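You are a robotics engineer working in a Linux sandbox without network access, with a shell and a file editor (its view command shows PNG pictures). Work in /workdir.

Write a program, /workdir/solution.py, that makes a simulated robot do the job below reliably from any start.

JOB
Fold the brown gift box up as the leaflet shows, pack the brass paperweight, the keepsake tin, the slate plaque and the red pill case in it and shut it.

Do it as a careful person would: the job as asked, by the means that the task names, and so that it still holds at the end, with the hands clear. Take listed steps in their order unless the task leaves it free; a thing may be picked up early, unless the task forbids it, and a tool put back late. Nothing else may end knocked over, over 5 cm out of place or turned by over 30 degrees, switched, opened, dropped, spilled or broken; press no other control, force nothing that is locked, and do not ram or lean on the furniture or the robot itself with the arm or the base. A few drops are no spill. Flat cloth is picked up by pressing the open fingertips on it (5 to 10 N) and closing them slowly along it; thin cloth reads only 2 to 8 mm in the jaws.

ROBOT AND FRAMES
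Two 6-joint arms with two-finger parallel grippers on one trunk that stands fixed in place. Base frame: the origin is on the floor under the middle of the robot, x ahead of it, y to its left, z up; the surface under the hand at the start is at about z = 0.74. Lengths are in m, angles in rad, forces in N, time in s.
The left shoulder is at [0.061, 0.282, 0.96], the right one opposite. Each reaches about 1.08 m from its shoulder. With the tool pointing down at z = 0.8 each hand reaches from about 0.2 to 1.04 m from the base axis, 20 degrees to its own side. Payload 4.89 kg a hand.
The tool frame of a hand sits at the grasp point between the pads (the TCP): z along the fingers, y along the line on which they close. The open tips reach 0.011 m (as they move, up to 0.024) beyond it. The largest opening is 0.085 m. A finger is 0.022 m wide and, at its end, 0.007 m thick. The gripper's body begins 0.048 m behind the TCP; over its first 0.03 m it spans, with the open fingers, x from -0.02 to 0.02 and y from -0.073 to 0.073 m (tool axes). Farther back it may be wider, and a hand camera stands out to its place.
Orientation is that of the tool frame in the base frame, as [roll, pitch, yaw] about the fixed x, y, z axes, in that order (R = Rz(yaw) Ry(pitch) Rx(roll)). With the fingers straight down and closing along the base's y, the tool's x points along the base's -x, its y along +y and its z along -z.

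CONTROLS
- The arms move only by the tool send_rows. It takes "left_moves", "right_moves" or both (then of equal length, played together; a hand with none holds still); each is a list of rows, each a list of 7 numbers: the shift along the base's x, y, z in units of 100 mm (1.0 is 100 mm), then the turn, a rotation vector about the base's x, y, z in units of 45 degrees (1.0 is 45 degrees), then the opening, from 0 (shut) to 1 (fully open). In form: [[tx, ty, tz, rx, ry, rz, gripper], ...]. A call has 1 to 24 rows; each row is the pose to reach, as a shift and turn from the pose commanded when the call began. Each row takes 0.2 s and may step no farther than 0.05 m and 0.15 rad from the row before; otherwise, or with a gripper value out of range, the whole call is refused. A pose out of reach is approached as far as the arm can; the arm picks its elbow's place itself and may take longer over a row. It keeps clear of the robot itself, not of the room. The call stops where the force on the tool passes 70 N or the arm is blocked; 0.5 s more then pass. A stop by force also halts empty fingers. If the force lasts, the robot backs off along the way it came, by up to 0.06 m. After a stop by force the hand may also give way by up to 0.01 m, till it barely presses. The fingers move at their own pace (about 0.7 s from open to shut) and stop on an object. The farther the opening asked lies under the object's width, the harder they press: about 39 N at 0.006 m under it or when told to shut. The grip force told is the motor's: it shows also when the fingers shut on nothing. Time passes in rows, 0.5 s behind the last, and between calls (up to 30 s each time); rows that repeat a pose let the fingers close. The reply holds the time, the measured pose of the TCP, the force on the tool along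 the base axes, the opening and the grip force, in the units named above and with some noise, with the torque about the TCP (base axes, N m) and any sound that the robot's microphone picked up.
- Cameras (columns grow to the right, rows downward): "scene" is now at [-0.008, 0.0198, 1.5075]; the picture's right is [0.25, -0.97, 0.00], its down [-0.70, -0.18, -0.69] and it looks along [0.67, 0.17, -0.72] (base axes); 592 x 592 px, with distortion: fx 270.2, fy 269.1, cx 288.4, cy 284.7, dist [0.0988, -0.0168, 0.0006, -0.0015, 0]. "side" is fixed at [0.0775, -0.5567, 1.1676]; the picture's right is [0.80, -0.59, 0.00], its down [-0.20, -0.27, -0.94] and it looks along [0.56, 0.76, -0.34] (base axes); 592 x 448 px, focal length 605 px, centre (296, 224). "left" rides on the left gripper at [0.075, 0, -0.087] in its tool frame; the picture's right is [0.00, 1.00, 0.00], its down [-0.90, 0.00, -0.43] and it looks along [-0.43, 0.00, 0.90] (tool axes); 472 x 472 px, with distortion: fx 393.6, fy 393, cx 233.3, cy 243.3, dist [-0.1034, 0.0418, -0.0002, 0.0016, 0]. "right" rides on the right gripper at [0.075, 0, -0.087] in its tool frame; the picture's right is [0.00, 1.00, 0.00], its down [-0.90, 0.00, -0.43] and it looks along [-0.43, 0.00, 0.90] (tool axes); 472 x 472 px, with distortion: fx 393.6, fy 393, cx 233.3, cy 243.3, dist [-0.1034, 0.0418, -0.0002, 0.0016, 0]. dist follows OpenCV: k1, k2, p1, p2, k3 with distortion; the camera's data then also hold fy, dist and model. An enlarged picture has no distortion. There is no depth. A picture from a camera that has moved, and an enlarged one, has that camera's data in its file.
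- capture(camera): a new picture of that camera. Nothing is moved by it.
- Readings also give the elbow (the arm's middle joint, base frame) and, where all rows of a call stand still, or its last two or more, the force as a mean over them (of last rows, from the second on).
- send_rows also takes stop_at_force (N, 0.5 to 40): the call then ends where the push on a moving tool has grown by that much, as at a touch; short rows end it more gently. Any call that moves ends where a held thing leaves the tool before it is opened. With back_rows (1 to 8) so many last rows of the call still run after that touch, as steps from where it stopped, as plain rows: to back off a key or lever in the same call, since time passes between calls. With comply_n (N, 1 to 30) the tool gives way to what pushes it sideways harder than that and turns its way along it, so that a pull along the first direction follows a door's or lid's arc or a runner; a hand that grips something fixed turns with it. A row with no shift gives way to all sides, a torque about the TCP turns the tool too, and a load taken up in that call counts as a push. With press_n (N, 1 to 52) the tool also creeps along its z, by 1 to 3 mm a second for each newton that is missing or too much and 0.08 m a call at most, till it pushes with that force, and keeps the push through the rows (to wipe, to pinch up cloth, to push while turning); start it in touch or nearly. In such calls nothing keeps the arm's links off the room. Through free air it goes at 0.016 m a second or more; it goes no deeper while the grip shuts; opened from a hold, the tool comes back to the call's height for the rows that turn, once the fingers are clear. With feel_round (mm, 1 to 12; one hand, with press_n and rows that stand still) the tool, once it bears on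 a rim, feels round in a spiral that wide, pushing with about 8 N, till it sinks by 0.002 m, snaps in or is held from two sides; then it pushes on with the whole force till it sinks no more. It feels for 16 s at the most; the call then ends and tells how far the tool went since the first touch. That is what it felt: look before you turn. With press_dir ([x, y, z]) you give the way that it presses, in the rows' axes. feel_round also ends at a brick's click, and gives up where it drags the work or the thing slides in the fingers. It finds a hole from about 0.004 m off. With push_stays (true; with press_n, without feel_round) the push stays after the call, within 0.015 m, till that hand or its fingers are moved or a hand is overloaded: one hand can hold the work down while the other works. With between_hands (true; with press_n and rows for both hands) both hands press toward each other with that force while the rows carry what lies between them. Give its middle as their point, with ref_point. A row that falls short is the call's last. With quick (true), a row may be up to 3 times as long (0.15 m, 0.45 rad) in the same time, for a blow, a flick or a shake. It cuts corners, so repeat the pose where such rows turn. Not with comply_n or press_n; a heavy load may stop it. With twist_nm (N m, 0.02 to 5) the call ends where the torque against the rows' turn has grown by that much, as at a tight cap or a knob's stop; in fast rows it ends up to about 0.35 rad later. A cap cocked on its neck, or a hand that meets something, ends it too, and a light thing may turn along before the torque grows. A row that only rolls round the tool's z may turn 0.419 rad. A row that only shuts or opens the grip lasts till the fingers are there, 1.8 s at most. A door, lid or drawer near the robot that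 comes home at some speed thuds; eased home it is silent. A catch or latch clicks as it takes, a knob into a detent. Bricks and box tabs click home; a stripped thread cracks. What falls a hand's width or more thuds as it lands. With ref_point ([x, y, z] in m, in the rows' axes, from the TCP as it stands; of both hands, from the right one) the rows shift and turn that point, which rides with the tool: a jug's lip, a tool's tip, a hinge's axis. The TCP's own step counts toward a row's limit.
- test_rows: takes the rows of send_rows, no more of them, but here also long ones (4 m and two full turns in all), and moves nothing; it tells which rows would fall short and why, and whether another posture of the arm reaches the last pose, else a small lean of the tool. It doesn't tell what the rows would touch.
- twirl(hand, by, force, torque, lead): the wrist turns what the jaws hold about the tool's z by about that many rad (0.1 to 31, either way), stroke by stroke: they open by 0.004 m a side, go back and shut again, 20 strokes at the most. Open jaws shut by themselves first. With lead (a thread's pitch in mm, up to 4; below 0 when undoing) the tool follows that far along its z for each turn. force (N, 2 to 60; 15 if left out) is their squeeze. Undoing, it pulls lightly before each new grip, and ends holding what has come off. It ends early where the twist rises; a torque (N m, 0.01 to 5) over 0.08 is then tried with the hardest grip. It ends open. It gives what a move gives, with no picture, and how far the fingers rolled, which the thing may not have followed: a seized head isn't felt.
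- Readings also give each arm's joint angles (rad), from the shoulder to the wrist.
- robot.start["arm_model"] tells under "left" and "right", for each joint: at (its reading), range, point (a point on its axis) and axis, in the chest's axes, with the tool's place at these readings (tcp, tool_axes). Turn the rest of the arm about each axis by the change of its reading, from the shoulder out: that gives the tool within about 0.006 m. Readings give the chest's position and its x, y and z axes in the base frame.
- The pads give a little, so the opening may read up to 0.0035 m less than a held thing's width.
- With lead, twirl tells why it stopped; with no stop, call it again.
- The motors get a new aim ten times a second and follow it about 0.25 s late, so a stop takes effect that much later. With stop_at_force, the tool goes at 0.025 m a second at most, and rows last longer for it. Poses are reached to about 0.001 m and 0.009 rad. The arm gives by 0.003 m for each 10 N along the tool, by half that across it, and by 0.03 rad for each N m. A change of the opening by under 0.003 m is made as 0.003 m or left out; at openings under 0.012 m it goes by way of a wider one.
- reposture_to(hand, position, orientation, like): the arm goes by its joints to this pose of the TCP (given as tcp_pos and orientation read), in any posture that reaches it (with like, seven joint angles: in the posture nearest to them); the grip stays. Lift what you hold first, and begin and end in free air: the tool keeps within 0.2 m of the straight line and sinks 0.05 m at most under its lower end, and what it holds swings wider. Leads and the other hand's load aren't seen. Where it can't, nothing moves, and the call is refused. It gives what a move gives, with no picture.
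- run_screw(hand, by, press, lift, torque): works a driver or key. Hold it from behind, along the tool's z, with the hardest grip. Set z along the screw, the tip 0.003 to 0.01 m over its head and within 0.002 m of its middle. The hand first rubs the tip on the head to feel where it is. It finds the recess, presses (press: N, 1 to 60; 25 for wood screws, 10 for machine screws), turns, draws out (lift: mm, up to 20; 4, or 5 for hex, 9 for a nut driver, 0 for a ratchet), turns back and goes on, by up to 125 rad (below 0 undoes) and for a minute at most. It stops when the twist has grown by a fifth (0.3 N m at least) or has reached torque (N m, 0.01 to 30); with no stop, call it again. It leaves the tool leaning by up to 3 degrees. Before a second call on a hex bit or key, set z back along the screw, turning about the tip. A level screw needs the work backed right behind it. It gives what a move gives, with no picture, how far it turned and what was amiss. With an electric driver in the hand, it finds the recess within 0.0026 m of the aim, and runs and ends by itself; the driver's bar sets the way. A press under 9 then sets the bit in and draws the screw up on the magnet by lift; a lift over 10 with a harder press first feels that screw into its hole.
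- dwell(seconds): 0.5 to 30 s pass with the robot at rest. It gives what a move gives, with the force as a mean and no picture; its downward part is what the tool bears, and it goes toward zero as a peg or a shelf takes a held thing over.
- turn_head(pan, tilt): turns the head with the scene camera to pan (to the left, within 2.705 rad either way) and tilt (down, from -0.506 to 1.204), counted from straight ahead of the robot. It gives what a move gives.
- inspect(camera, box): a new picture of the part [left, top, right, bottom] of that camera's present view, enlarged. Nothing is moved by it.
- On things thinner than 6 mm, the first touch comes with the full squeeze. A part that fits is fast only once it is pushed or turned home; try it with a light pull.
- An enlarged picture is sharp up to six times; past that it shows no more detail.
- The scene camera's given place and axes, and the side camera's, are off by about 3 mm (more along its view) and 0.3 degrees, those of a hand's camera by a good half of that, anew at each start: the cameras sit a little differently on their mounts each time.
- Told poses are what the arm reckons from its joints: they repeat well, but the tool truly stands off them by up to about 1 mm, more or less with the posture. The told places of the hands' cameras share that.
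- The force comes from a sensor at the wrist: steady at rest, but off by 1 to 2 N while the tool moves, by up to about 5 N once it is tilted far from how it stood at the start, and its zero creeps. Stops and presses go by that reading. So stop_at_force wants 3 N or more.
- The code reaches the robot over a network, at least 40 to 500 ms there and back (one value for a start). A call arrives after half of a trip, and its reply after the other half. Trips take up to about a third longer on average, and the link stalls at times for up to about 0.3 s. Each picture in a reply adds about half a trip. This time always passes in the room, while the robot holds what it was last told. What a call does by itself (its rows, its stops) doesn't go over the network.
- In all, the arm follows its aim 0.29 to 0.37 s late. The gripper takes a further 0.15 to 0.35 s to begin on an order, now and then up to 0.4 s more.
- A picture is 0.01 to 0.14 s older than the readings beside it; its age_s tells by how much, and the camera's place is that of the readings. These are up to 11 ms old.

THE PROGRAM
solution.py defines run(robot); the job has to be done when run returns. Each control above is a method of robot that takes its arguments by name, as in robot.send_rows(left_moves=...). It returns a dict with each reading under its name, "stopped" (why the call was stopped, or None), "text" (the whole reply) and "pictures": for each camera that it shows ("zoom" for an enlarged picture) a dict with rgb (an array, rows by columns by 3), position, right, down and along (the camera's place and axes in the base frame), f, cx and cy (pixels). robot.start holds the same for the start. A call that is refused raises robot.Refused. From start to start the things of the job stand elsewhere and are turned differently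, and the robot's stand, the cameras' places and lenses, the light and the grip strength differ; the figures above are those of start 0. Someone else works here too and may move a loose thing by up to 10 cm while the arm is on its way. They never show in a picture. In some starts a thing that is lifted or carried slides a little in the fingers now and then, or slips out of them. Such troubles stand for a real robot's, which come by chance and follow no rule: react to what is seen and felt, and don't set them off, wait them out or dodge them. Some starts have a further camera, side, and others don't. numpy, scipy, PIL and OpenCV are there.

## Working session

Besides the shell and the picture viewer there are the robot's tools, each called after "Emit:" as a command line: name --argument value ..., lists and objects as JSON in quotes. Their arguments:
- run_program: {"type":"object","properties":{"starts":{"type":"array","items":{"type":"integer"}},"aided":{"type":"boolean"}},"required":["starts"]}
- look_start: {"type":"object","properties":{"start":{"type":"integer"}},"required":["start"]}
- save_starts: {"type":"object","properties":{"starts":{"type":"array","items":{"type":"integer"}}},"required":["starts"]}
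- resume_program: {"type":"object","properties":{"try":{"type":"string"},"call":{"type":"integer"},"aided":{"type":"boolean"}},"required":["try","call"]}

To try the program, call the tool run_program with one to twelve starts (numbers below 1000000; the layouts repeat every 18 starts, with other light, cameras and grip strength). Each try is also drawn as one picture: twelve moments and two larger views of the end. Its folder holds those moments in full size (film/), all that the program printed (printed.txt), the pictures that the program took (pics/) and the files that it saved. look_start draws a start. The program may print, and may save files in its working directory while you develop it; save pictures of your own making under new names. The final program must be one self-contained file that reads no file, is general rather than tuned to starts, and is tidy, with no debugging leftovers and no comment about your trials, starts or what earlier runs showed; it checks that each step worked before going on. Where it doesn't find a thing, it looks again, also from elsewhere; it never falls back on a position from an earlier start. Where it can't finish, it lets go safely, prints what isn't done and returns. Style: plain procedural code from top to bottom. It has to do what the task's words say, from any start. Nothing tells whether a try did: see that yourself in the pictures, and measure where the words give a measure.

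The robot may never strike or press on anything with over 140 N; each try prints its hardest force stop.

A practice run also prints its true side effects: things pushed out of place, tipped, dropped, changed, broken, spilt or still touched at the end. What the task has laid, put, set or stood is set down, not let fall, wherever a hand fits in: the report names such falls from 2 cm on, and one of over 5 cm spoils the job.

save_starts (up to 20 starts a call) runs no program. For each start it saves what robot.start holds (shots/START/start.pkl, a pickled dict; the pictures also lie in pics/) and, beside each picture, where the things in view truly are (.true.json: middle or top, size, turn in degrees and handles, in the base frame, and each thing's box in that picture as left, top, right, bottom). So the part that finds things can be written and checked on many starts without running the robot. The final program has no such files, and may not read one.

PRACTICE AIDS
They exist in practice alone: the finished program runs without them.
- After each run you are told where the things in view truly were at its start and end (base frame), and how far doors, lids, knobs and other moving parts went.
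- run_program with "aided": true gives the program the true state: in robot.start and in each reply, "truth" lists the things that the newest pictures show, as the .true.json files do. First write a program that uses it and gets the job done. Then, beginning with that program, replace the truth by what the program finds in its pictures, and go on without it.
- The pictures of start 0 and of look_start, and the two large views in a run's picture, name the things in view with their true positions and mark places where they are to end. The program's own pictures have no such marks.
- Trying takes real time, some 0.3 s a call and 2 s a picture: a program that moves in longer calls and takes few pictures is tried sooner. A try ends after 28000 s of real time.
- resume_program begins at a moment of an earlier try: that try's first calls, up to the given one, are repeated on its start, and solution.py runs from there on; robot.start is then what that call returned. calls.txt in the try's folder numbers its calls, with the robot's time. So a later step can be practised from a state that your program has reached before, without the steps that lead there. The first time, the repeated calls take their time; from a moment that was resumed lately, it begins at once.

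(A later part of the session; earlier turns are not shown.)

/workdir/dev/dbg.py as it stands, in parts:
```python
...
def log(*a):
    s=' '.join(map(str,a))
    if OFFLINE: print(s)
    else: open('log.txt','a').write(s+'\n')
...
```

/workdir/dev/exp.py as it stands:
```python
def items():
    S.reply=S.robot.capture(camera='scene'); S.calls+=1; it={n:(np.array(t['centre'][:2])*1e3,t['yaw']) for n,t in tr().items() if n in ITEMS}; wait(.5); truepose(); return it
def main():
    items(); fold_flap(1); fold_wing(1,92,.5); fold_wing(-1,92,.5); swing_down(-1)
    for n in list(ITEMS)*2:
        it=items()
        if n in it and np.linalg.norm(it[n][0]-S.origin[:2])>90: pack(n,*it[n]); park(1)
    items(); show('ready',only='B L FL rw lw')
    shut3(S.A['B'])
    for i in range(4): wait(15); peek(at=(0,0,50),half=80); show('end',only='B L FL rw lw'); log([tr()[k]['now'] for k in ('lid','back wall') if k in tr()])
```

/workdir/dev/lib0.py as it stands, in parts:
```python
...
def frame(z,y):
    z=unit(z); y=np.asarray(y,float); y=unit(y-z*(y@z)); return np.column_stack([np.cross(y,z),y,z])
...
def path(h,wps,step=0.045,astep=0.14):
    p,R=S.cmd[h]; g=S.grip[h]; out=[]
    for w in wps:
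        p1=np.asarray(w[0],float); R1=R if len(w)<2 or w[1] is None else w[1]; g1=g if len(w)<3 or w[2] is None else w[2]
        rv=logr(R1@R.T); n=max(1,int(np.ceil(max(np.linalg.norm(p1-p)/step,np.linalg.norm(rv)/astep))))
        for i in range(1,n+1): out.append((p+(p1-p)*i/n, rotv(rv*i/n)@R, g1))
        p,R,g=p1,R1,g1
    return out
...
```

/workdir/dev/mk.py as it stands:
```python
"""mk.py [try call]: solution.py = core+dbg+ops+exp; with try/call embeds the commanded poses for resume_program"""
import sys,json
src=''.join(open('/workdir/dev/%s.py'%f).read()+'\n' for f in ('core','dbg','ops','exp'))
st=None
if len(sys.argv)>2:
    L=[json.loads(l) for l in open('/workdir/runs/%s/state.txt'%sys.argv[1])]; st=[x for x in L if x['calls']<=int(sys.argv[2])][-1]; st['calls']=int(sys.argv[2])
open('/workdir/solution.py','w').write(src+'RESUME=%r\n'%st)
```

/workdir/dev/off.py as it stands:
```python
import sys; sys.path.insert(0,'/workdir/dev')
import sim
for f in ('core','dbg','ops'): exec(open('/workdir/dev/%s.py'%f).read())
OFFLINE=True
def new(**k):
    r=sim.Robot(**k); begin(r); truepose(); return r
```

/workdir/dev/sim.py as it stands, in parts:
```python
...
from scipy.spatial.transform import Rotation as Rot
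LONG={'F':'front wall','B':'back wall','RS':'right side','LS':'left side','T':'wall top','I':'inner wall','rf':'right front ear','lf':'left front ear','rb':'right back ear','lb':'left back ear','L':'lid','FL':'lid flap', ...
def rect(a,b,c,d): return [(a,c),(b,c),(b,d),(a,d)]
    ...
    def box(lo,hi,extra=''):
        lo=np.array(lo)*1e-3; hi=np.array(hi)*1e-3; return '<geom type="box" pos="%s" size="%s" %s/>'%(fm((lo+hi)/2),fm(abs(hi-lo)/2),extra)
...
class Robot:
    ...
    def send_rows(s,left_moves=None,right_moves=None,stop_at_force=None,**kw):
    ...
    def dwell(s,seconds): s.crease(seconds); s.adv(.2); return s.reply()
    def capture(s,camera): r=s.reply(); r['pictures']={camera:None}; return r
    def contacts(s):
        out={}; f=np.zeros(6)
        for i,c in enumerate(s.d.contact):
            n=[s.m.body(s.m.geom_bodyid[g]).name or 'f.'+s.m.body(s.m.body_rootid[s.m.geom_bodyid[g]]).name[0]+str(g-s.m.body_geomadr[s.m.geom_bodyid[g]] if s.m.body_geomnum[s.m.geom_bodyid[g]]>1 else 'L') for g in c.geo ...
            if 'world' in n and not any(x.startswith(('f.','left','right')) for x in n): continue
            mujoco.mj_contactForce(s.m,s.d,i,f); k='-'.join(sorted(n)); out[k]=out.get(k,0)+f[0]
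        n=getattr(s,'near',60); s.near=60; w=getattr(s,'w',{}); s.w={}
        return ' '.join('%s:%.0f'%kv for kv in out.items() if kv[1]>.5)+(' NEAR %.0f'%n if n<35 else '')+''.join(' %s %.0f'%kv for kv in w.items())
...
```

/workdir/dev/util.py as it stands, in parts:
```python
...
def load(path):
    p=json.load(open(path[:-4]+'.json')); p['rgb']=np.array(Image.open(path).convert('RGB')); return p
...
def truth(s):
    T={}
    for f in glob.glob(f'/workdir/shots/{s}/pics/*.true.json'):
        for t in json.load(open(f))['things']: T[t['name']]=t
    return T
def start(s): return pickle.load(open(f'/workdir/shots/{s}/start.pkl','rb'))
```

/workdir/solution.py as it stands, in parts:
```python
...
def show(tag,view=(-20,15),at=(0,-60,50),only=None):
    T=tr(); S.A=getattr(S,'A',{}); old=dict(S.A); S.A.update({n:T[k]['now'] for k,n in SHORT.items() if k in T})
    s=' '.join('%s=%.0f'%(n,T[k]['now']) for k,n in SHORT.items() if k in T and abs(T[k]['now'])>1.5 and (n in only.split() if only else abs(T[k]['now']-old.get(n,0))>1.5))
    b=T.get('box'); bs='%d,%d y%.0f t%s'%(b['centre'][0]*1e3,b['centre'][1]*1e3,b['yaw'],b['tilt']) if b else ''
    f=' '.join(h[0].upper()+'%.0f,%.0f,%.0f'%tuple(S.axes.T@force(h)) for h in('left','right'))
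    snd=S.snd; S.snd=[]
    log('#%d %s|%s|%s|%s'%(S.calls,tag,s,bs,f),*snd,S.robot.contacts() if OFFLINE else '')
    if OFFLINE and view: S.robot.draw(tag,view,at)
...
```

View /tmp/l0.png

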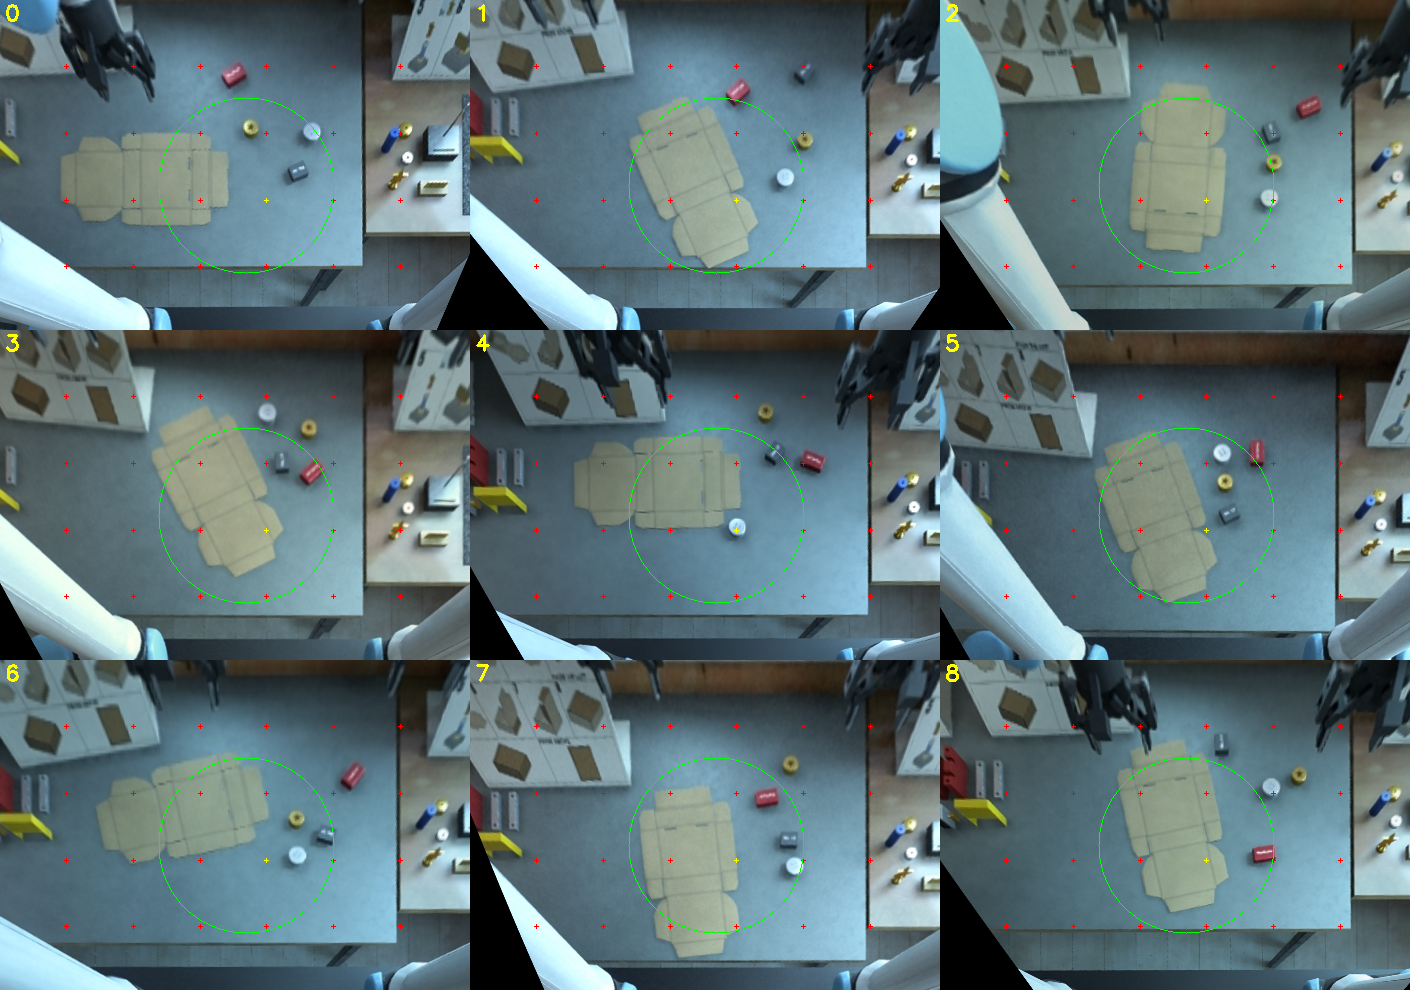

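View /tmp/l1.png

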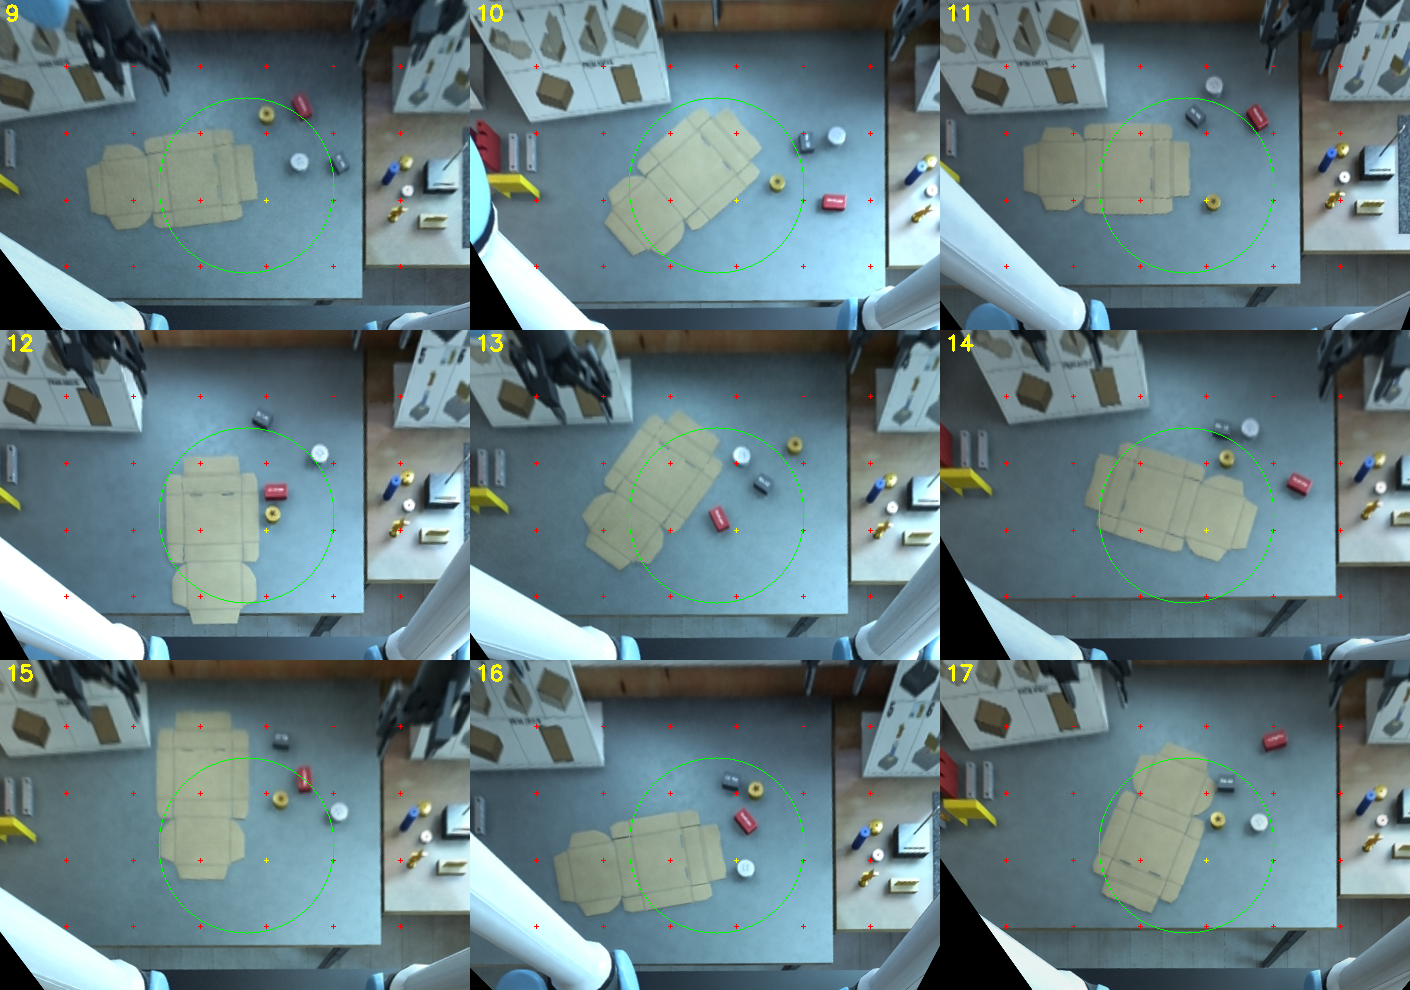

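```bash
mkdir -p /workdir/dev/v1 && cd /workdir/dev && cp core.py dbg.py ops.py exp.py mk.py off.py v1/ && cat > p1_base.py <<'E'
"""Folds the gift box as its leaflet shows, packs the four gifts and shuts it.

Lengths are in mm and angles in degrees. The box frame lies under the middle of the box's floor:
u points to its right side, v to its lid, z up. A side s is 1 for right and -1 for left.
A pose is (position of the TCP, axes of the tool, opening).
"""
from types import SimpleNamespace

import cv2
import numpy as np
from scipy.spatial.transform import Rotation

TABLE = 740.0
CARD = 3.0
DOWN = (0, 0, -1)
HAND = {1: 'right', -1: 'left'}
SIDE = {1: 'right side', -1: 'left side'}
WING = {1: 'right wing', -1: 'left wing'}
EAR = {(1, 1): 'right back ear', (1, -1): 'right front ear', (-1, 1): 'left back ear', (-1, -1): 'left front ear'}

# Each panel: the panel it hangs on, a point of their crease, the way out from it, and its outline.
PANELS = {
    'floor': (None, (0, 0), (0, 0), [(86.5, -76.5), (86.5, 76.5), (-86.5, 76.5), (-86.5, -76.5)]),
    'front wall': ('floor', (0, -76.5), (0, -1), [(87.2, -76.5), (87.2, -128.3), (-87.2, -128.3), (-87.2, -76.5)]),
    'wall top': ('front wall', (0, -128.3), (0, -1), [(83, -128.3), (83, -135), (-83, -135), (-83, -128.3)]),
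    'inner wall': ('wall top', (0, -135), (0, -1), [(82.5, -135), (80.3, -183.5), (-80.3, -183.5), (-82.5, -135)]),
    'back wall': ('floor', (0, 76.5), (0, 1), [(86, 76.5), (86, 128.3), (-86, 128.3), (-86, 76.5)]),
    'lid': ('back wall', (0, 128.3), (0, 1), [(82, 128.3), (82, 270), (-82, 270), (-82, 128.3)]),
    'flap': ('lid', (0, 270), (0, 1), [(76.5, 270), (76.5, 295), (65, 312.5), (-65, 312.5), (-76.5, 295), (-76.5, 270)]),
    **{SIDE[s]: ('floor', (s * 86.5, 0), (s, 0), [(s * 86.5, -74), (s * 136.3, -74), (s * 136.3, 74), (s * 86.5, 74)])
       for s in HAND},
    **{EAR[s, e]: (SIDE[s], (0, e * 73.5), (0, e), [(s * u, e * v) for u, v in (
        (88.8, 73.5), (134.5, 73.5), (134.5, 112.5), (125, 132.5), (88.8, 132.5))]) for s, e in EAR},
    **{WING[s]: ('lid', (s * 82, 0), (s, 0), [(s * u, v) for u, v in (
        (82, 135), (100, 146), (114, 162), (123.8, 181.5), (123.8, 247), (82, 263))]) for s in HAND},
}
MIDDLE = np.array([0, 63.0, 0])

# Each gift: length, width, height, and its place (u, v) in the box.
GIFTS = {
    'brass paperweight': (42, 42, 17, (0, 31)),
    'keepsake tin': (50, 50, 18, (0, -25)),
    'slate plaque': (50, 40, 17, (-50, 2)),
    'red pill case': (66, 40, 17, (50, 2)),
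}

# Where the middle of the blank is turned, and where the floor lies for folding the body and the lid.
TURNING_PLACE = np.array([535.0, 85.0])
BODY_PLACE = np.array([515.0, 80.0])
LID_PLACE = np.array([470.0, 60.0])
WORK_YAW = -90.0

S = SimpleNamespace()


# ---------------------------------------------------------------- geometry

def sin(a):
    return np.sin(np.radians(a))


def cos(a):
    return np.cos(np.radians(a))


def tan(a):
    return np.tan(np.radians(a))


def norm(v):
    return np.linalg.norm(v, axis=-1)


def unit(v):
    return np.asarray(v, float) / norm(v)


def wrapped(a, period=360):
    return (a + period / 2) % period - period / 2


def rotation(vector):
    return cv2.Rodrigues(np.asarray(vector, float))[0]


def rotation_vector(axes):
    return Rotation.from_matrix(axes).as_rotvec()


def yawed(a):
    return rotation([0, 0, np.radians(a)])


def set_box(xy, yaw):
    S.origin, S.yaw, S.axes = np.array([xy[0], xy[1], TABLE]), wrapped(yaw), yawed(yaw)


def place(p):
    """From the box frame to the base frame."""
    return S.origin + np.asarray(p, float) @ S.axes.T


def prism(outline, height):
    return np.array([(x, y, z) for z in (0, height) for x, y in outline], float)


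def box_solids(xy, yaw, bends):
    """The corners of every panel, for a box that lies at xy and has its creases bent so."""
    frames = {None: (yawed(yaw), np.array([xy[0], xy[1], TABLE]))}
    solids = []
    for name, (parent, root, out, outline) in PANELS.items():
        axes, origin = frames[parent]
        root = np.array([*root, CARD / 2])
        bent = axes @ rotation(np.radians(bends.get(name, 0)) * np.array([out[1], -out[0], 0]))
        frames[name] = bent, origin + axes @ root - bent @ root
        solids.append(prism(outline, CARD) @ bent.T + frames[name][1])
    return solids


def gift_solid(name, xy, yaw, base=0.0):
    length, width, height, _ = GIFTS[name]
    if length == width:
        outline = [(length / 2 * cos(a), length / 2 * sin(a)) for a in range(0, 360, 15)]
    else:
        outline = [(a * length / 2, b * width / 2) for a, b in ((1, 1), (-1, 1), (-1, -1), (1, -1))]
    return prism(outline, height) @ yawed(yaw).T + [xy[0], xy[1], TABLE + base]


# ---------------------------------------------------------------- moving the hands

def measured(s):
    return (np.array(S.reply[HAND[s] + '_tcp_pos']) * 1000,
            Rotation.from_euler('xyz', S.reply[HAND[s] + '_orientation']).as_matrix())


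def force(s):
    return np.array(S.reply[HAND[s] + '_ft_force'])


def gap(s):
    return S.reply[HAND[s] + '_opening'] * 1000


def tip_length(opening):
    """How far the fingertips reach beyond the TCP."""
    return np.sqrt(57.5 ** 2 - (opening / 2 - 5.7) ** 2) - 32.8


def pose(p, along, camera, opening=0.0, dx=0.0):
    """The fingertips at p (or their point dx toward the camera), all in the box frame."""
    z = unit(along)
    x = unit(camera - z * (z @ camera))
    axes = S.axes @ np.column_stack([x, np.cross(z, x), z])
    return place(p) - axes @ [dx, 0, tip_length(opening)], axes, opening


def upright(xy, z, azimuth, opening):
    """The fingertips z over the table point xy, the camera on the side given by azimuth."""
    return np.array([xy[0], xy[1], TABLE + z + tip_length(opening)]), yawed(azimuth) @ np.diag([1.0, -1, -1]), opening


def shifted(q, by):
    return q[0] + by, q[1], q[2]


def opened(q, opening):
    return q[0], q[1], opening


def over(q, z=130):
    return shifted(q, [0, 0, max(0, TABLE + z - q[0][2])])


def raised(s, z=130):
    return over(S.aim[s], z)


def bearing(s, axes):
    """The camera's azimuth, counted within the wrist's range."""
    stop = 25 if s > 0 else -20
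    return (np.degrees(np.arctan2(axes[1, 0], axes[0, 0])) - stop) % 360 + stop


def rows_through(s, poses, step):
    """Cuts the way through the poses into rows, turning the wrist the way that it is free to go."""
    rows, last = [], S.aim[s]
    for goal in poses:
        a, b = bearing(s, last[1]), bearing(s, goal[1])
        halfway = (last[0] + goal[0]) / 2, upright((0, 0), 0, (a + b) / 2, 0)[1], goal[2]
        for q in [halfway, goal] if abs(a - b) > 150 else [goal]:
            shift, turn = q[0] - last[0], rotation_vector(q[1] @ last[1].T)
            n = int(np.ceil(max(norm(shift) / step, norm(turn) / 0.145, 1e-3)))
            rows += [(last[0] + shift * i / n, rotation(turn * i / n) @ last[1], q[2]) for i in range(1, n + 1)]
            last = q
    return rows


def move(plan, step=45.0, **options):
    """Takes each hand of the plan through its poses. False if the robot stopped or fell short."""
    for s in plan:
        if norm(measured(s)[0] - S.aim[s][0]) > 2.5 + 0.6 * norm(force(s)):
            S.aim[s] = (*measured(s), S.aim[s][2])
    rows = {s: rows_through(s, poses, step) for s, poses in plan.items()}
    count = max(map(len, rows.values()))
    for first in range(0, count, 24):
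        moves = {}
        for s in rows:
            part = (rows[s] + rows[s][-1:] * count)[first:min(count, first + 24)]
            position, axes, _ = S.aim[s]
            moves[HAND[s] + '_moves'] = [[*((p - position) / 100).tolist(),
                                          *(rotation_vector(r @ axes.T) / (np.pi / 4)).tolist(),
                                          float(np.clip(g / 85, 0, 1))] for p, r, g in part]
            S.aim[s] = part[-1]
        S.reply = S.robot.send_rows(**moves, **options)
        short = [s for s in HAND if S.reply['stopped'] or HAND[s] + ' hand out of reach' in S.reply['text']]
        for s in short:
            S.aim[s] = (*measured(s), S.aim[s][2])
        if short:
            return False
    return True


def wait(seconds):
    S.reply = S.robot.dwell(seconds=seconds)


def park(*sides, z=200):
    """Out to the sides, clear of the box and of the head camera's view of it."""
    move({s: [raised(s, z), upright((480, 70 - s * 300), z, -s * 90, S.aim[s][2])] for s in sides})


def stand_back():
    move({s: [raised(s, 260), upright((400, -s * 400), 260, -s * 90, 85)] for s in HAND})


def leaning(s, u, v, z=CARD, lean=25):
    """Hand s shut, the edge of its fingertips at (u, v, z), leaning out to its own side."""
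    return pose((u, v, z), (-s * sin(lean), 0, -cos(lean)), (s, 0, 0), dx=11)


def pressing(q, push):
    """The pose to ask for, so that the arm's give makes it press down with about that force at q."""
    return shifted(q, np.array([-0.11, 0, -0.44]) * push - [0, 0, 1])

E
cat > p2_see.py <<'E'

# ---------------------------------------------------------------- seeing

def project(picture, points):
    d = points / 1000 - picture['position']
    depth = np.maximum(d @ picture['along'], 1e-3)
    x, y = d @ picture['right'] / depth, d @ picture['down'] / depth
    if picture.get('dist') is not None:
        k1, k2, p1, p2, k3 = picture['dist']
        r2 = np.minimum(x * x + y * y, 2.5)
        gain = 1 + r2 * (k1 + r2 * (k2 + r2 * k3))
        x, y = (x * gain + 2 * p1 * x * y + p2 * (r2 + 2 * x * x), y * gain + 2 * p2 * x * y + p1 * (r2 + 2 * y * y))
    return np.stack([picture['f'] * x + picture['cx'], picture.get('fy', picture['f']) * y + picture['cy']], -1)


def overhead(picture, centre, half, scale, warp=np.eye(2, 3)):
    """The picture laid out on the table round centre. The grid is askew, so that no edge runs along it."""
    n = int(2 * half / scale)
    grid = yawed(17)[:2, :2] * scale
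    first = centre[:2] - grid @ [n / 2, n / 2]
    xy = np.stack(np.meshgrid(np.arange(n), np.arange(n)), -1) @ grid.T + first
    points = np.dstack([xy @ warp[:, :2].T + warp[:, 2], np.full((n, n), TABLE + CARD)])
    rgb = cv2.remap(np.asarray(picture['rgb'], np.float32), project(picture, points).astype(np.float32), None, cv2.INTER_LINEAR)
    return SimpleNamespace(rgb=rgb, log=np.log(rgb + 4), seen=rgb.max(2) > 0, xy=xy, scale=scale, first=first,
                           to_grid=np.linalg.inv(grid), eye=np.array(picture['position']) * 1000)


def head_view(centre, half, scale=1.0):
    """An enlarged picture of the head camera, laid out on the table."""
    ring = project(S.lens, np.array([[centre[0] + half * cos(a), centre[1] + half * sin(a), TABLE] for a in range(0, 360, 30)]))
    size = np.array(S.lens['rgb'].shape[1::-1]) - 1
    side = min(np.ptp(ring, axis=0).max(), size.min())
    corner = np.clip((ring.min(0) + ring.max(0) - side) / 2, 0, size - side)
    reply = S.robot.inspect(camera='scene', box=[int(x) for x in (*corner, *(corner + side))])
    return overhead(reply['pictures']['zoom'], centre, half, scale, S.warp)


def hand_view(s, centre, half, scale=1.0):
    return overhead(S.robot.capture(camera=HAND[s])['pictures'][HAND[s]], centre, half, scale)


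def silhouette(view, solids):
    """The cells of the view that the solids cover."""
    mask = np.zeros(view.seen.shape, np.uint8)
    for corners in solids:
        ray = corners - view.eye
        xy = view.eye[:2] + ray[:, :2] * (TABLE + CARD - view.eye[2]) / ray[:, 2:]
        cells = np.round((xy - view.first) @ view.to_grid.T * 16).astype(np.int32)
        cv2.fillConvexPoly(mask, cv2.convexHull(cells), 1, cv2.LINE_8, 4)
    return mask


def grown(view, mask, by):
    return cv2.distanceTransform((mask == 0).astype(np.uint8), cv2.DIST_L2, 3) * view.scale <= by


def best_fit(view, weight, solids_of, values, steps, rounds=6):
    """Changes the values till the silhouette of solids_of(values) gathers the most weight."""
    def score(x):
        mask = silhouette(view, solids_of(x))
        return cv2.mean(weight, mask)[0] * cv2.countNonZero(mask)

    values, steps = np.array(values, float), np.diag(np.array(steps, float))
    best = score(values)
    for _ in range(rounds):
        for _ in range(20):
            before = best
            for step in (*steps, *-steps):
                trial = score(values + step)
                if trial > best:
                    values, best = values + step, trial
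            if best == before:
                break
        steps /= 2
    return values


def warmth(view):
    return view.log[..., 0] - view.log[..., 2]


def card_weight(view, expected):
    """1 on card, -1 on the table, and 0 where a dark hand or the picture's edge hides both."""
    light = view.log.mean(2)
    inside = view.seen & (expected > 0)
    around = view.seen & grown(view, expected, 60) & ~inside
    card, table = np.percentile(warmth(view)[inside], 70), np.percentile(warmth(view)[around], 40)
    weight = np.clip((2 * warmth(view) - card - table) / max(card - table, 0.2) * 1.5, -1, 1)
    hidden = (light < np.percentile(light[around], 70) - 0.75) & (weight < 0)
    return np.where(view.seen & ~hidden, weight, 0).astype(np.float32)


def agreement(view, weight, solids):
    """Near 1 if there is card just inside the solids' outline and table just outside."""
    mask = silhouette(view, solids)
    inner, outer = grown(view, 1 - mask, 8) & (mask > 0), grown(view, mask, 8) & (mask == 0)
    return (weight[inner].sum() - weight[outer].sum()) / max(1, np.abs(weight[inner | outer]).sum())


def fit_box(view, *loose, steps=(8, 8, 3)):
    """Fits the place of the box, and the bends of the loose panels, to the view. Tells how well it agrees."""
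    def solids_of(x):
        return box_solids(x[:2], x[2], {**S.bends, **dict(zip(loose, x[3:]))})

    values = [*S.origin[:2], S.yaw, *(S.bends.get(name, 0) for name in loose)]
    weight = card_weight(view, silhouette(view, solids_of(values)))
    values = best_fit(view, weight, solids_of, values, [*steps] + [30] * len(loose))
    set_box(values[:2], values[2])
    S.bends.update(zip(loose, values[3:]))
    return agreement(view, weight, solids_of(values))


def search_blank(view):
    """Sets the box to the place and yaw at which the flat blank matches the view best."""
    level = np.median(warmth(view)[view.seen])
    weight = np.clip((warmth(view) - level) / 0.2 - 1, -1, 1) * view.seen
    n, half = len(weight), int(290 / view.scale)
    middle = view.xy[n // 2, n // 2]
    best = -np.inf
    for yaw in range(0, 360, 4):
        offset = (yawed(yaw) @ MIDDLE)[:2]
        mask = silhouette(view, box_solids(middle - offset, yaw, {}))
        inner, outer = grown(view, 1 - mask, 25) & (mask > 0), grown(view, mask, 25) & (mask == 0)
        pattern = (0.3 * mask + 0.7 * inner - outer)[n // 2 - half:n // 2 + half + 1, n // 2 - half:n // 2 + half + 1]
        _, score, _, (column, row) = cv2.minMaxLoc(cv2.filter2D(weight.astype(np.float32), -1, pattern.astype(np.float32),
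                                                                borderType=cv2.BORDER_CONSTANT))
        if score > best:
            best = score
            set_box(view.xy[row, column] - offset, yaw)

E
cat > /tmp/t1.py <<'E'
import sys,time; sys.path.insert(0,'/workdir/dev'); import util
for f in ('p1_base','p2_see'): exec(open('/workdir/dev/%s.py'%f).read())
for s in range(18):
    p=util.start(s)['pictures']['scene']; b=util.truth(s)['brown gift box']; S.bends={}
    t=time.time(); v=overhead(p,np.array([600,100.]),560,4); search_blank(v); t1=time.time()-t; c=S.origin[:2].copy(),S.yaw
    v=overhead(p,place(MIDDLE),320,1); a=fit_box(v)
    print(s,np.round(c[0]-np.array(b['centre'][:2])*1e3),wrapped(c[1]-b['yaw']),'|',np.round(S.origin[:2]-np.array(b['centre'][:2])*1e3,1),round(wrapped(S.yaw-b['yaw']),1),round(a,2),round(t1,2),round(time.time()-t-t1,2),type(p['position']))
E
python3 /tmp/t1.py
```

```text
0 [3. 3.] 0.0 | [3.6 4.9] -0.2 0.94 0.43 0.15 <class 'numpy.ndarray'>
1 [0. 2.] -1.0 | [1.5 3.2] 0.5 0.91 0.4 0.1 <class 'numpy.ndarray'>
2 [0. 6.] -1.0 | [-1.6  4.9] 0.5 0.94 0.39 0.09 <class 'numpy.ndarray'>
3 [-3.  4.] 0.0 | [-1.6  3.6] 0.1 0.93 0.39 0.09 <class 'numpy.ndarray'>
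4 [-4. -4.] -1.0 | [-2.3 -4.1] 0.1 0.95 0.39 0.1 <class 'numpy.ndarray'>
5 [4. 6.] -2.0 | [3.  4.6] -0.1 0.93 0.39 0.09 <class 'numpy.ndarray'>
6 [6. 5.] 0.0 | [7.5 4.8] 0.4 0.91 0.39 0.09 <class 'numpy.ndarray'>
7 [5. 5.] 0.0 | [2.5 4.8] 0.4 0.92 0.4 0.1 <class 'numpy.ndarray'>
8 [-5. 10.] 2.0 | [-3.5 10.4] 0.1 0.93 0.4 0.1 <class 'numpy.ndarray'>
9 [13.  5.] 1.0 | [10.8  5.9] -0.5 0.91 0.4 0.11 <class 'numpy.ndarray'>
10 [3. 1.] -1.0 | [3.  3.7] 0.4 0.86 0.39 0.1 <class 'numpy.ndarray'>
11 [-3.  7.] 0.0 | [-3.9  7.1] 0.0 0.94 0.41 0.09 <class 'numpy.ndarray'>
12 [5. 2.] 1.0 | [3.4 1.3] 0.2 0.93 0.4 0.09 <class 'numpy.ndarray'>
13 [-2.  3.] 2.0 | [-4.4  1.9] 0.1 0.89 0.39 0.1 <class 'numpy.ndarray'>
14 [ 1. 10.] 1.0 | [0.6 8.2] 0.2 0.94 0.38 0.09 <class 'numpy.ndarray'>
15 [-1.  0.] -1.0 | [0.4 3.8] 0.5 0.91 0.38 0.1 <class 'numpy.ndarray'>
16 [-7.  7.] -1.0 | [-7.1  6. ] 0.5 0.93 0.38 0.09 <class 'numpy.ndarray'>
17 [-4.  1.] 0.0 | [-2.9 -1.2] 0.1 0.94 0.38 0.09 <class 'numpy.ndarray'>
```

```bash
cd /workdir/dev && cat > p3_prep.py <<'E'

# ---------------------------------------------------------------- making room and laying the blank straight

def reaches(s, xy):
    return norm(np.asarray(xy) - [60, -s * 420]) < 885


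def slide_stroke(goal, turn):
    """Presses the flat blank and slides its middle to goal: with one hand, or with two where it is to turn."""
    start, yaw = place(MIDDLE)[:2], S.yaw
    if turn:
        line = np.array([cos(-90 - turn / 2 - yaw), sin(-90 - turn / 2 - yaw), 0])
        outlines = [np.float32(outline) for _, _, _, outline in PANELS.values()]

        def on_card(p):
            return all(any(cv2.pointPolygonTest(o, (p[0] + 24 * cos(a), p[1] + 24 * sin(a)), True) > -2 for o in outlines)
                       for a in range(0, 360, 30))
        spots = {s: next(MIDDLE + s * r * line for r in range(150, 0, -5) if on_card(MIDDLE + s * r * line)) for s in HAND}
    else:
        line = S.axes.T @ [0, -1, 0]
        spots = {-1 if start[1] > 0 else 1: MIDDLE + S.axes.T @ [-50, 0, 0]}
    paths = {s: [] for s in spots}
    for t in np.linspace(0, 1, 2 + int(max(abs(turn) / 6, norm(goal - start) / 15))):
        set_box(start + (goal - start) * t - (yawed(yaw + turn * t) @ MIDDLE)[:2], yaw + turn * t)
        for s, p in spots.items():
            paths[s].append(pose((p[0], p[1], CARD), DOWN - s * line * (0.27 if turn else 0.05), s * line, dx=11))
    move({s: [raised(s, 70), over(path[0], 70), shifted(path[0], [0, 0, 8])] for s, path in paths.items()})
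    move({s: [pressing(path[0], 12)] * 2 + [pressing(q, 12) for q in path] for s, path in paths.items()})
    move({s: [shifted(path[-1], [0, 0, 8]), over(path[-1], 70)] for s, path in paths.items()})


def lay_straight():
    """Slides the blank to where it can turn, and turns its lid away from the robot."""
    for _ in range(12):
        turn = wrapped(WORK_YAW - S.yaw)
        goal = TURNING_PLACE if abs(turn) > 30 else BODY_PLACE + (yawed(WORK_YAW) @ MIDDLE)[:2]
        off = norm(goal - place(MIDDLE)[:2])
        if abs(turn) < 4 and off < 15:
            return True
        if off > 70 or abs(turn) < 4:
            park(*HAND)
            slide_stroke(goal, 0)
        else:
            slide_stroke(goal, turn / np.ceil(abs(turn) / 56))
        if not track_box() and not find_blank():
            return False
    return False


def track_box(*loose, steps=(8, 8, 3)):
    return fit_box(head_view(place(MIDDLE), 310), *loose, steps=steps) > 0.6


def find_blank():
    """Looks for the flat blank, from other head poses if need be."""
    stand_back()
    for pan in (0.1, 0.5, -0.4):
        S.reply = S.robot.turn_head(pan=pan, tilt=0.9)
        S.lens, S.warp, S.bends = S.robot.capture(camera='scene')['pictures']['scene'], np.eye(2, 3), {}
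        search_blank(overhead(S.lens, np.array([600.0, 100.0]), 600, 4))
        if track_box():
            return True
    return False


def calibrate():
    """Corrects the head camera by the flat blank, as a hand camera sees it from two opposite sides."""
    stand_back()
    middle = place(MIDDLE)
    head = head_view(middle, 310)
    views = []
    for azimuth in (-90, 90):
        move({1: [upright(middle[:2] + [0, 90 * sin(azimuth)], 320, azimuth, 85)]})
        if fit_box(hand_view(1, middle, 310)) < 0.6:
            return False
        views.append([*S.origin[:2], S.yaw])
    x, y, yaw = np.mean(views, axis=0)
    set_box((x, y), yaw)
    solids = box_solids((x, y), yaw, {})

    def warp_of(p):
        stretch = np.reshape(p[2:], (2, 2))
        return np.column_stack([np.eye(2) + stretch, p[:2] - stretch @ middle[:2]])

    def seen_as(p):
        return [np.column_stack([c[:, :2] @ warp_of(p)[:, :2].T + warp_of(p)[:, 2], c[:, 2]]) for c in solids]

    S.warp = warp_of(best_fit(head, card_weight(head, silhouette(head, solids)), seen_as, np.zeros(6), [6, 6] + [0.02] * 4))
    park(1)
    return True


def begin(robot):
    S.robot, S.reply = robot, robot.start
    S.aim = {s: (*measured(s), min(85.0, gap(s))) for s in HAND}

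E
cat > dbg2.py <<'E'

# ================= debug layer (not part of the final program)
import sys, json, pickle, base64, time
np.set_printoptions(suppress=True,precision=1,linewidth=200)
SHORT={'front wall':'F','wall top':'T','inner wall':'I','back wall':'B','right side':'RS','left side':'LS','right front ear':'rf','left front ear':'lf','right back ear':'rb','left back ear':'lb','lid':'L','lid flap':'FL','right lid wing':'rw','left lid wing':'lw'}
MINE={'lid flap':'flap','right lid wing':'right wing','left lid wing':'left wing'}
D=SimpleNamespace(calls=0,A={},T={},fresh={},off=False,quiet=False)
def log(*a):
    s=' '.join(map(str,a))
    if D.off: print(s)
    else: open('log.txt','a').write(s+'\n')
def true_box():
    T=D.fresh; a=[]; b=[]
    if 'box' not in T: return None
    G=dict(RS=(86.5,0),LS=(-86.5,0),F=(0,-76.5),B=(0,76.5)) if T['box']['tilt']<=3 else dict(B=(0,76.5),L=(0,128.3),FL=(0,270),rw=(82,199),lw=(-82,199))
    for k,n in SHORT.items():
        if k in T and n in G: a.append(G[n]); b.append(np.array(T[k]['pivot'][:2])*1e3)
    if T['box']['tilt']<=3: a.append([0,0]); b.append(np.array(T['box']['centre'][:2])*1e3)
    if not a: return None
    a=np.array(a); b=np.array(b); am=a.mean(0); bm=b.mean(0); H=(a-am).T@(b-bm)
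    yaw=np.degrees(np.arctan2(H[0,1]-H[1,0],H[0,0]+H[1,1])) if len(a)>3 else T['box']['yaw']
    return bm-yawed(yaw)[:2,:2]@am,yaw
def caller():
    f=sys._getframe(2); names=[]
    while f and len(names)<1:
        if f.f_code.co_name not in ('move','wait','<lambda>','call','head_view','hand_view','<dictcomp>','<listcomp>','track_box','w','both'): names.append('%s:%d'%(f.f_code.co_name,f.f_lineno-f.f_code.co_firstlineno))
        f=f.f_back
    return names[0]
def save_state():
    if D.off: return
    st={k:v for k,v in vars(S).items() if k not in ('robot','reply')}
    if 'lens' in st: st['lens']={k:(np.zeros(v.shape[:2]+(0,)) if k=='rgb' else v) for k,v in st['lens'].items() if k!='truth'}
    pickle.dump((D.calls,st),open('state.pkl','ab'))
class Spy:
    def __init__(s,r): s.r=r; s.start=r.start; s.Refused=r.Refused
    def __getattr__(s,name):
        def call(**k):
            save_state(); r=getattr(s.r,name)(**k); D.calls+=1
            if r.get('truth') is not None:
                D.fresh={x['name'].replace('brown gift box ','').replace('brown gift box','box'):x for x in r['truth']}; D.T.update(D.fresh)
            if name in ('send_rows','dwell'):
                ch=[]
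                for key,n in SHORT.items():
                    if key in D.fresh and abs(D.fresh[key]['now']-D.A.get(n,0))>1.9: D.A[n]=D.fresh[key]['now']; ch.append('%s=%.0f'%(n,D.A[n]))
                tb=true_box()
                if tb is not None and (not hasattr(D,'tb') or norm(tb[0]-D.tb[0])>1.6 or abs(wrapped(tb[1]-D.tb[1]))>1): D.tb=tb; ch.append('@%.0f,%.0f,%.0f'%(*tb[0],tb[1]))
                ax=getattr(S,'axes',np.eye(3)); f=[h[0].upper()+'%.0f,%.0f,%.0f'%tuple(ax.T@r[h+'_ft_force']) for h in ('left','right') if norm(r[h+'_ft_force'])>2.5]
                snd=[l.strip() for l in r['text'].split('\n') if l.startswith('heard') or 'out of reach' in l or 'would meet' in l]
                st=['!!'+str(r['stopped'])[:90]] if r['stopped'] else []
                log('#%d t%.0f %s'%(D.calls,r['clock'],caller()),*ch,*f,*[x[:160] for x in snd],*st,s.r.contacts() if D.off else '')
            return r
        return call
_fit_box=fit_box
def fit_box(view,*loose,**k):
    before=(*S.origin[:2],S.yaw); t=time.process_time(); a=_fit_box(view,*loose,**k); tb=true_box()
    e='err %s %.1f'%(S.axes[:2,:2].T@(S.origin[:2]-tb[0]),wrapped(S.yaw-tb[1])) if tb else ''
    inv={MINE.get(k,k):k for k in SHORT}
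    log('  fit#%d %.1f,%.1f,%.1f moved %s a=%.2f'%(D.calls,*S.origin[:2],S.yaw,np.array([*S.origin[:2],S.yaw])-before,a),e,*['%s=%.0f(%s)'%(SHORT[inv[n]],S.bends[n],D.fresh.get(inv[n],{}).get('now')) for n in loose])
    if not D.off: open('fits.txt','a').write(json.dumps(dict(call=D.calls,before=before,loose=loose,bends=S.bends,warp=S.warp.tolist(),true=tb and [*tb[0],tb[1]],now={MINE.get(k,k):D.fresh[k]['now'] for k in SHORT if k in D.fresh}))+'\n')
    return a
_begin=begin
def begin(robot):
    _begin(Spy(robot))
    if RESUME:
        D.calls,st=pickle.loads(base64.b64decode(RESUME)); vars(S).update(st)
E
cat > mk.py <<'E'
"""mk.py exp.py [try call]: solution.py = parts + debug layer + experiment; mk.py final: the parts alone"""
import sys,glob,pickle,base64
src=''.join(open(f).read() for f in sorted(glob.glob('/workdir/dev/p[0-9]_*.py')))
if sys.argv[1]!='final':
    st=None
    if len(sys.argv)>3:
        f=open('/workdir/runs/%s/state.pkl'%sys.argv[2],'rb')
        while True:
            try: x=pickle.load(f)
            except EOFError: break
            if x[0]<=int(sys.argv[3]): st=x
        st=base64.b64encode(pickle.dumps((int(sys.argv[3]),st[1]))).decode()
    src+=open('/workdir/dev/dbg2.py').read()+(open('/workdir/dev/'+sys.argv[1]).read() if sys.argv[1]!='log' else '')+'\nRESUME=%r\n'%st
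open('/workdir/solution.py','w').write(src.rstrip('\n')+'\n')
E
cat > e1.py <<'E'
def run(robot):
    begin(robot); log('blank',find_blank())
    head_view(np.array([640.,-110.]),330); its={n:(np.array(D.T[n]['centre'][:2])*1e3,D.T[n]['yaw']) for n in GIFTS}
    spots=[np.array(p,float) for p in ((400,-215),(500,-235),(600,-235),(700,-200),(790,-130),(700,-290),(800,-230))]
    for n,(xy,yaw) in its.items():
        L,W,H,_=GIFTS[n]; s=1 if reaches(1,xy) else -1
        az=-90*s if L==W else -90*s+wrapped(yaw+90+90*s,180)
        move({s:[raised(s,110),upright(xy,110,az,min(85,L+16))]}); hand_view(s,xy,100)
        if norm(xy-TURNING_PLACE)>305 and s>0: continue
        xy=np.array(D.T[n]['centre'][:2])*1e3
        goal=min((p for p in spots if all(norm(p-q[0])>85 for m,q in its.items() if m!=n) and reaches(s,p)),key=lambda p:norm(p-xy))
        move({s:[upright(xy,24,az,L+16)]}); move({s:[opened(upright(xy,4,az,L),L+16)]},stop_at_force=8); move({s:[opened(S.aim[s],L-8)]})
        q=lambda p,z:opened(upright(p,z,az,L),L-8)
        move({s:[q(xy,30),q(goal,30),q(goal,9)]}); move({s:[q(goal,2)]},stop_at_force=5); move({s:[opened(S.aim[s],L+14)]}); move({s:[raised(s,110)]}); its[n]=(goal,yaw)
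        if s<0: park(s)
    park(1); track_box(); log('straight',lay_straight()); log('cal',calibrate(),S.warp.round(4).tolist()); track_box(); head_view(np.array([640.,-110.]),330)
E
cd /workdir; python3 dev/mk.py e1.py; cat > dev/off.py <<'E'
import sys,glob; sys.path.insert(0,'/workdir/dev')
import sim
for f in sorted(glob.glob('/workdir/dev/p[0-9]_*.py'))+['/workdir/dev/dbg2.py']: exec(compile(open(f).read(),f,'exec'))
RESUME=None; D.off=True
def track_box(*loose,**k):
    set_box(*true_box()); inv={MINE.get(k,k):k for k in SHORT}; S.bends.update({n:D.fresh[inv[n]]['now'] for n in loose}); return True
def pressing(q,push): return shifted(q,np.array([0,0,-.33])*push-[0,0,.5])
def new(**k):
    r=sim.Robot(**k); D.A={}; begin(r); S.bends={}; wait(.5); track_box(); return r
E
cat > /tmp/t2.py <<'E'
exec(open('/workdir/dev/off.py').read())
r=new(c=(.757,.189),yaw=np.radians(89)); stand_back(); print(lay_straight())
E
python3 /tmp/t2.py | cut -c1-170
```

```text
#1 t1 new:1 @757,189,89 
#2 t3 stand_back:1 
#3 t5 park:2 
#4 t7 slide_stroke:19 
#5 t10 slide_stroke:20 @601,92,92 L2,-4,13 B-f.l0:13
#6 t11 slide_stroke:21 
#7 t13 slide_stroke:19 
#8 t15 slide_stroke:20 @580,129,133 L-2,-4,13 R2,4,13 RS-f.l0:13 f.r0-lb:13 LOW_l 89 LOW_r 89
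#9 t16 slide_stroke:21 
#10 t18 slide_stroke:19 
#11 t21 slide_stroke:20 @549,150,174 L-5,-2,13 R4,2,13 box-f.l0:13 L-f.r0:13 LOW_l 89 LOW_r 89
#12 t21 slide_stroke:21 
#13 t23 slide_stroke:19 
#14 t26 slide_stroke:20 @501,137,-143 L-5,2,13 R4,-2,13 F-f.l0:13 L-f.r0:13 LOW_l 89 LOW_r 89
#15 t26 slide_stroke:21 
#16 t29 slide_stroke:19 
#17 t31 slide_stroke:20 @472,87,-92 L-2,4,13 R2,-4,13 f.r0-rb:13 LS-f.l0:13 LOW_l 89 LOW_r 89
#18 t32 slide_stroke:21 
#19 t34 park:2 
#20 t36 slide_stroke:19 
#21 t38 slide_stroke:20 @513,82,-92 L-0,-5,13 box-f.l0:13
#22 t39 slide_stroke:21 
True
```

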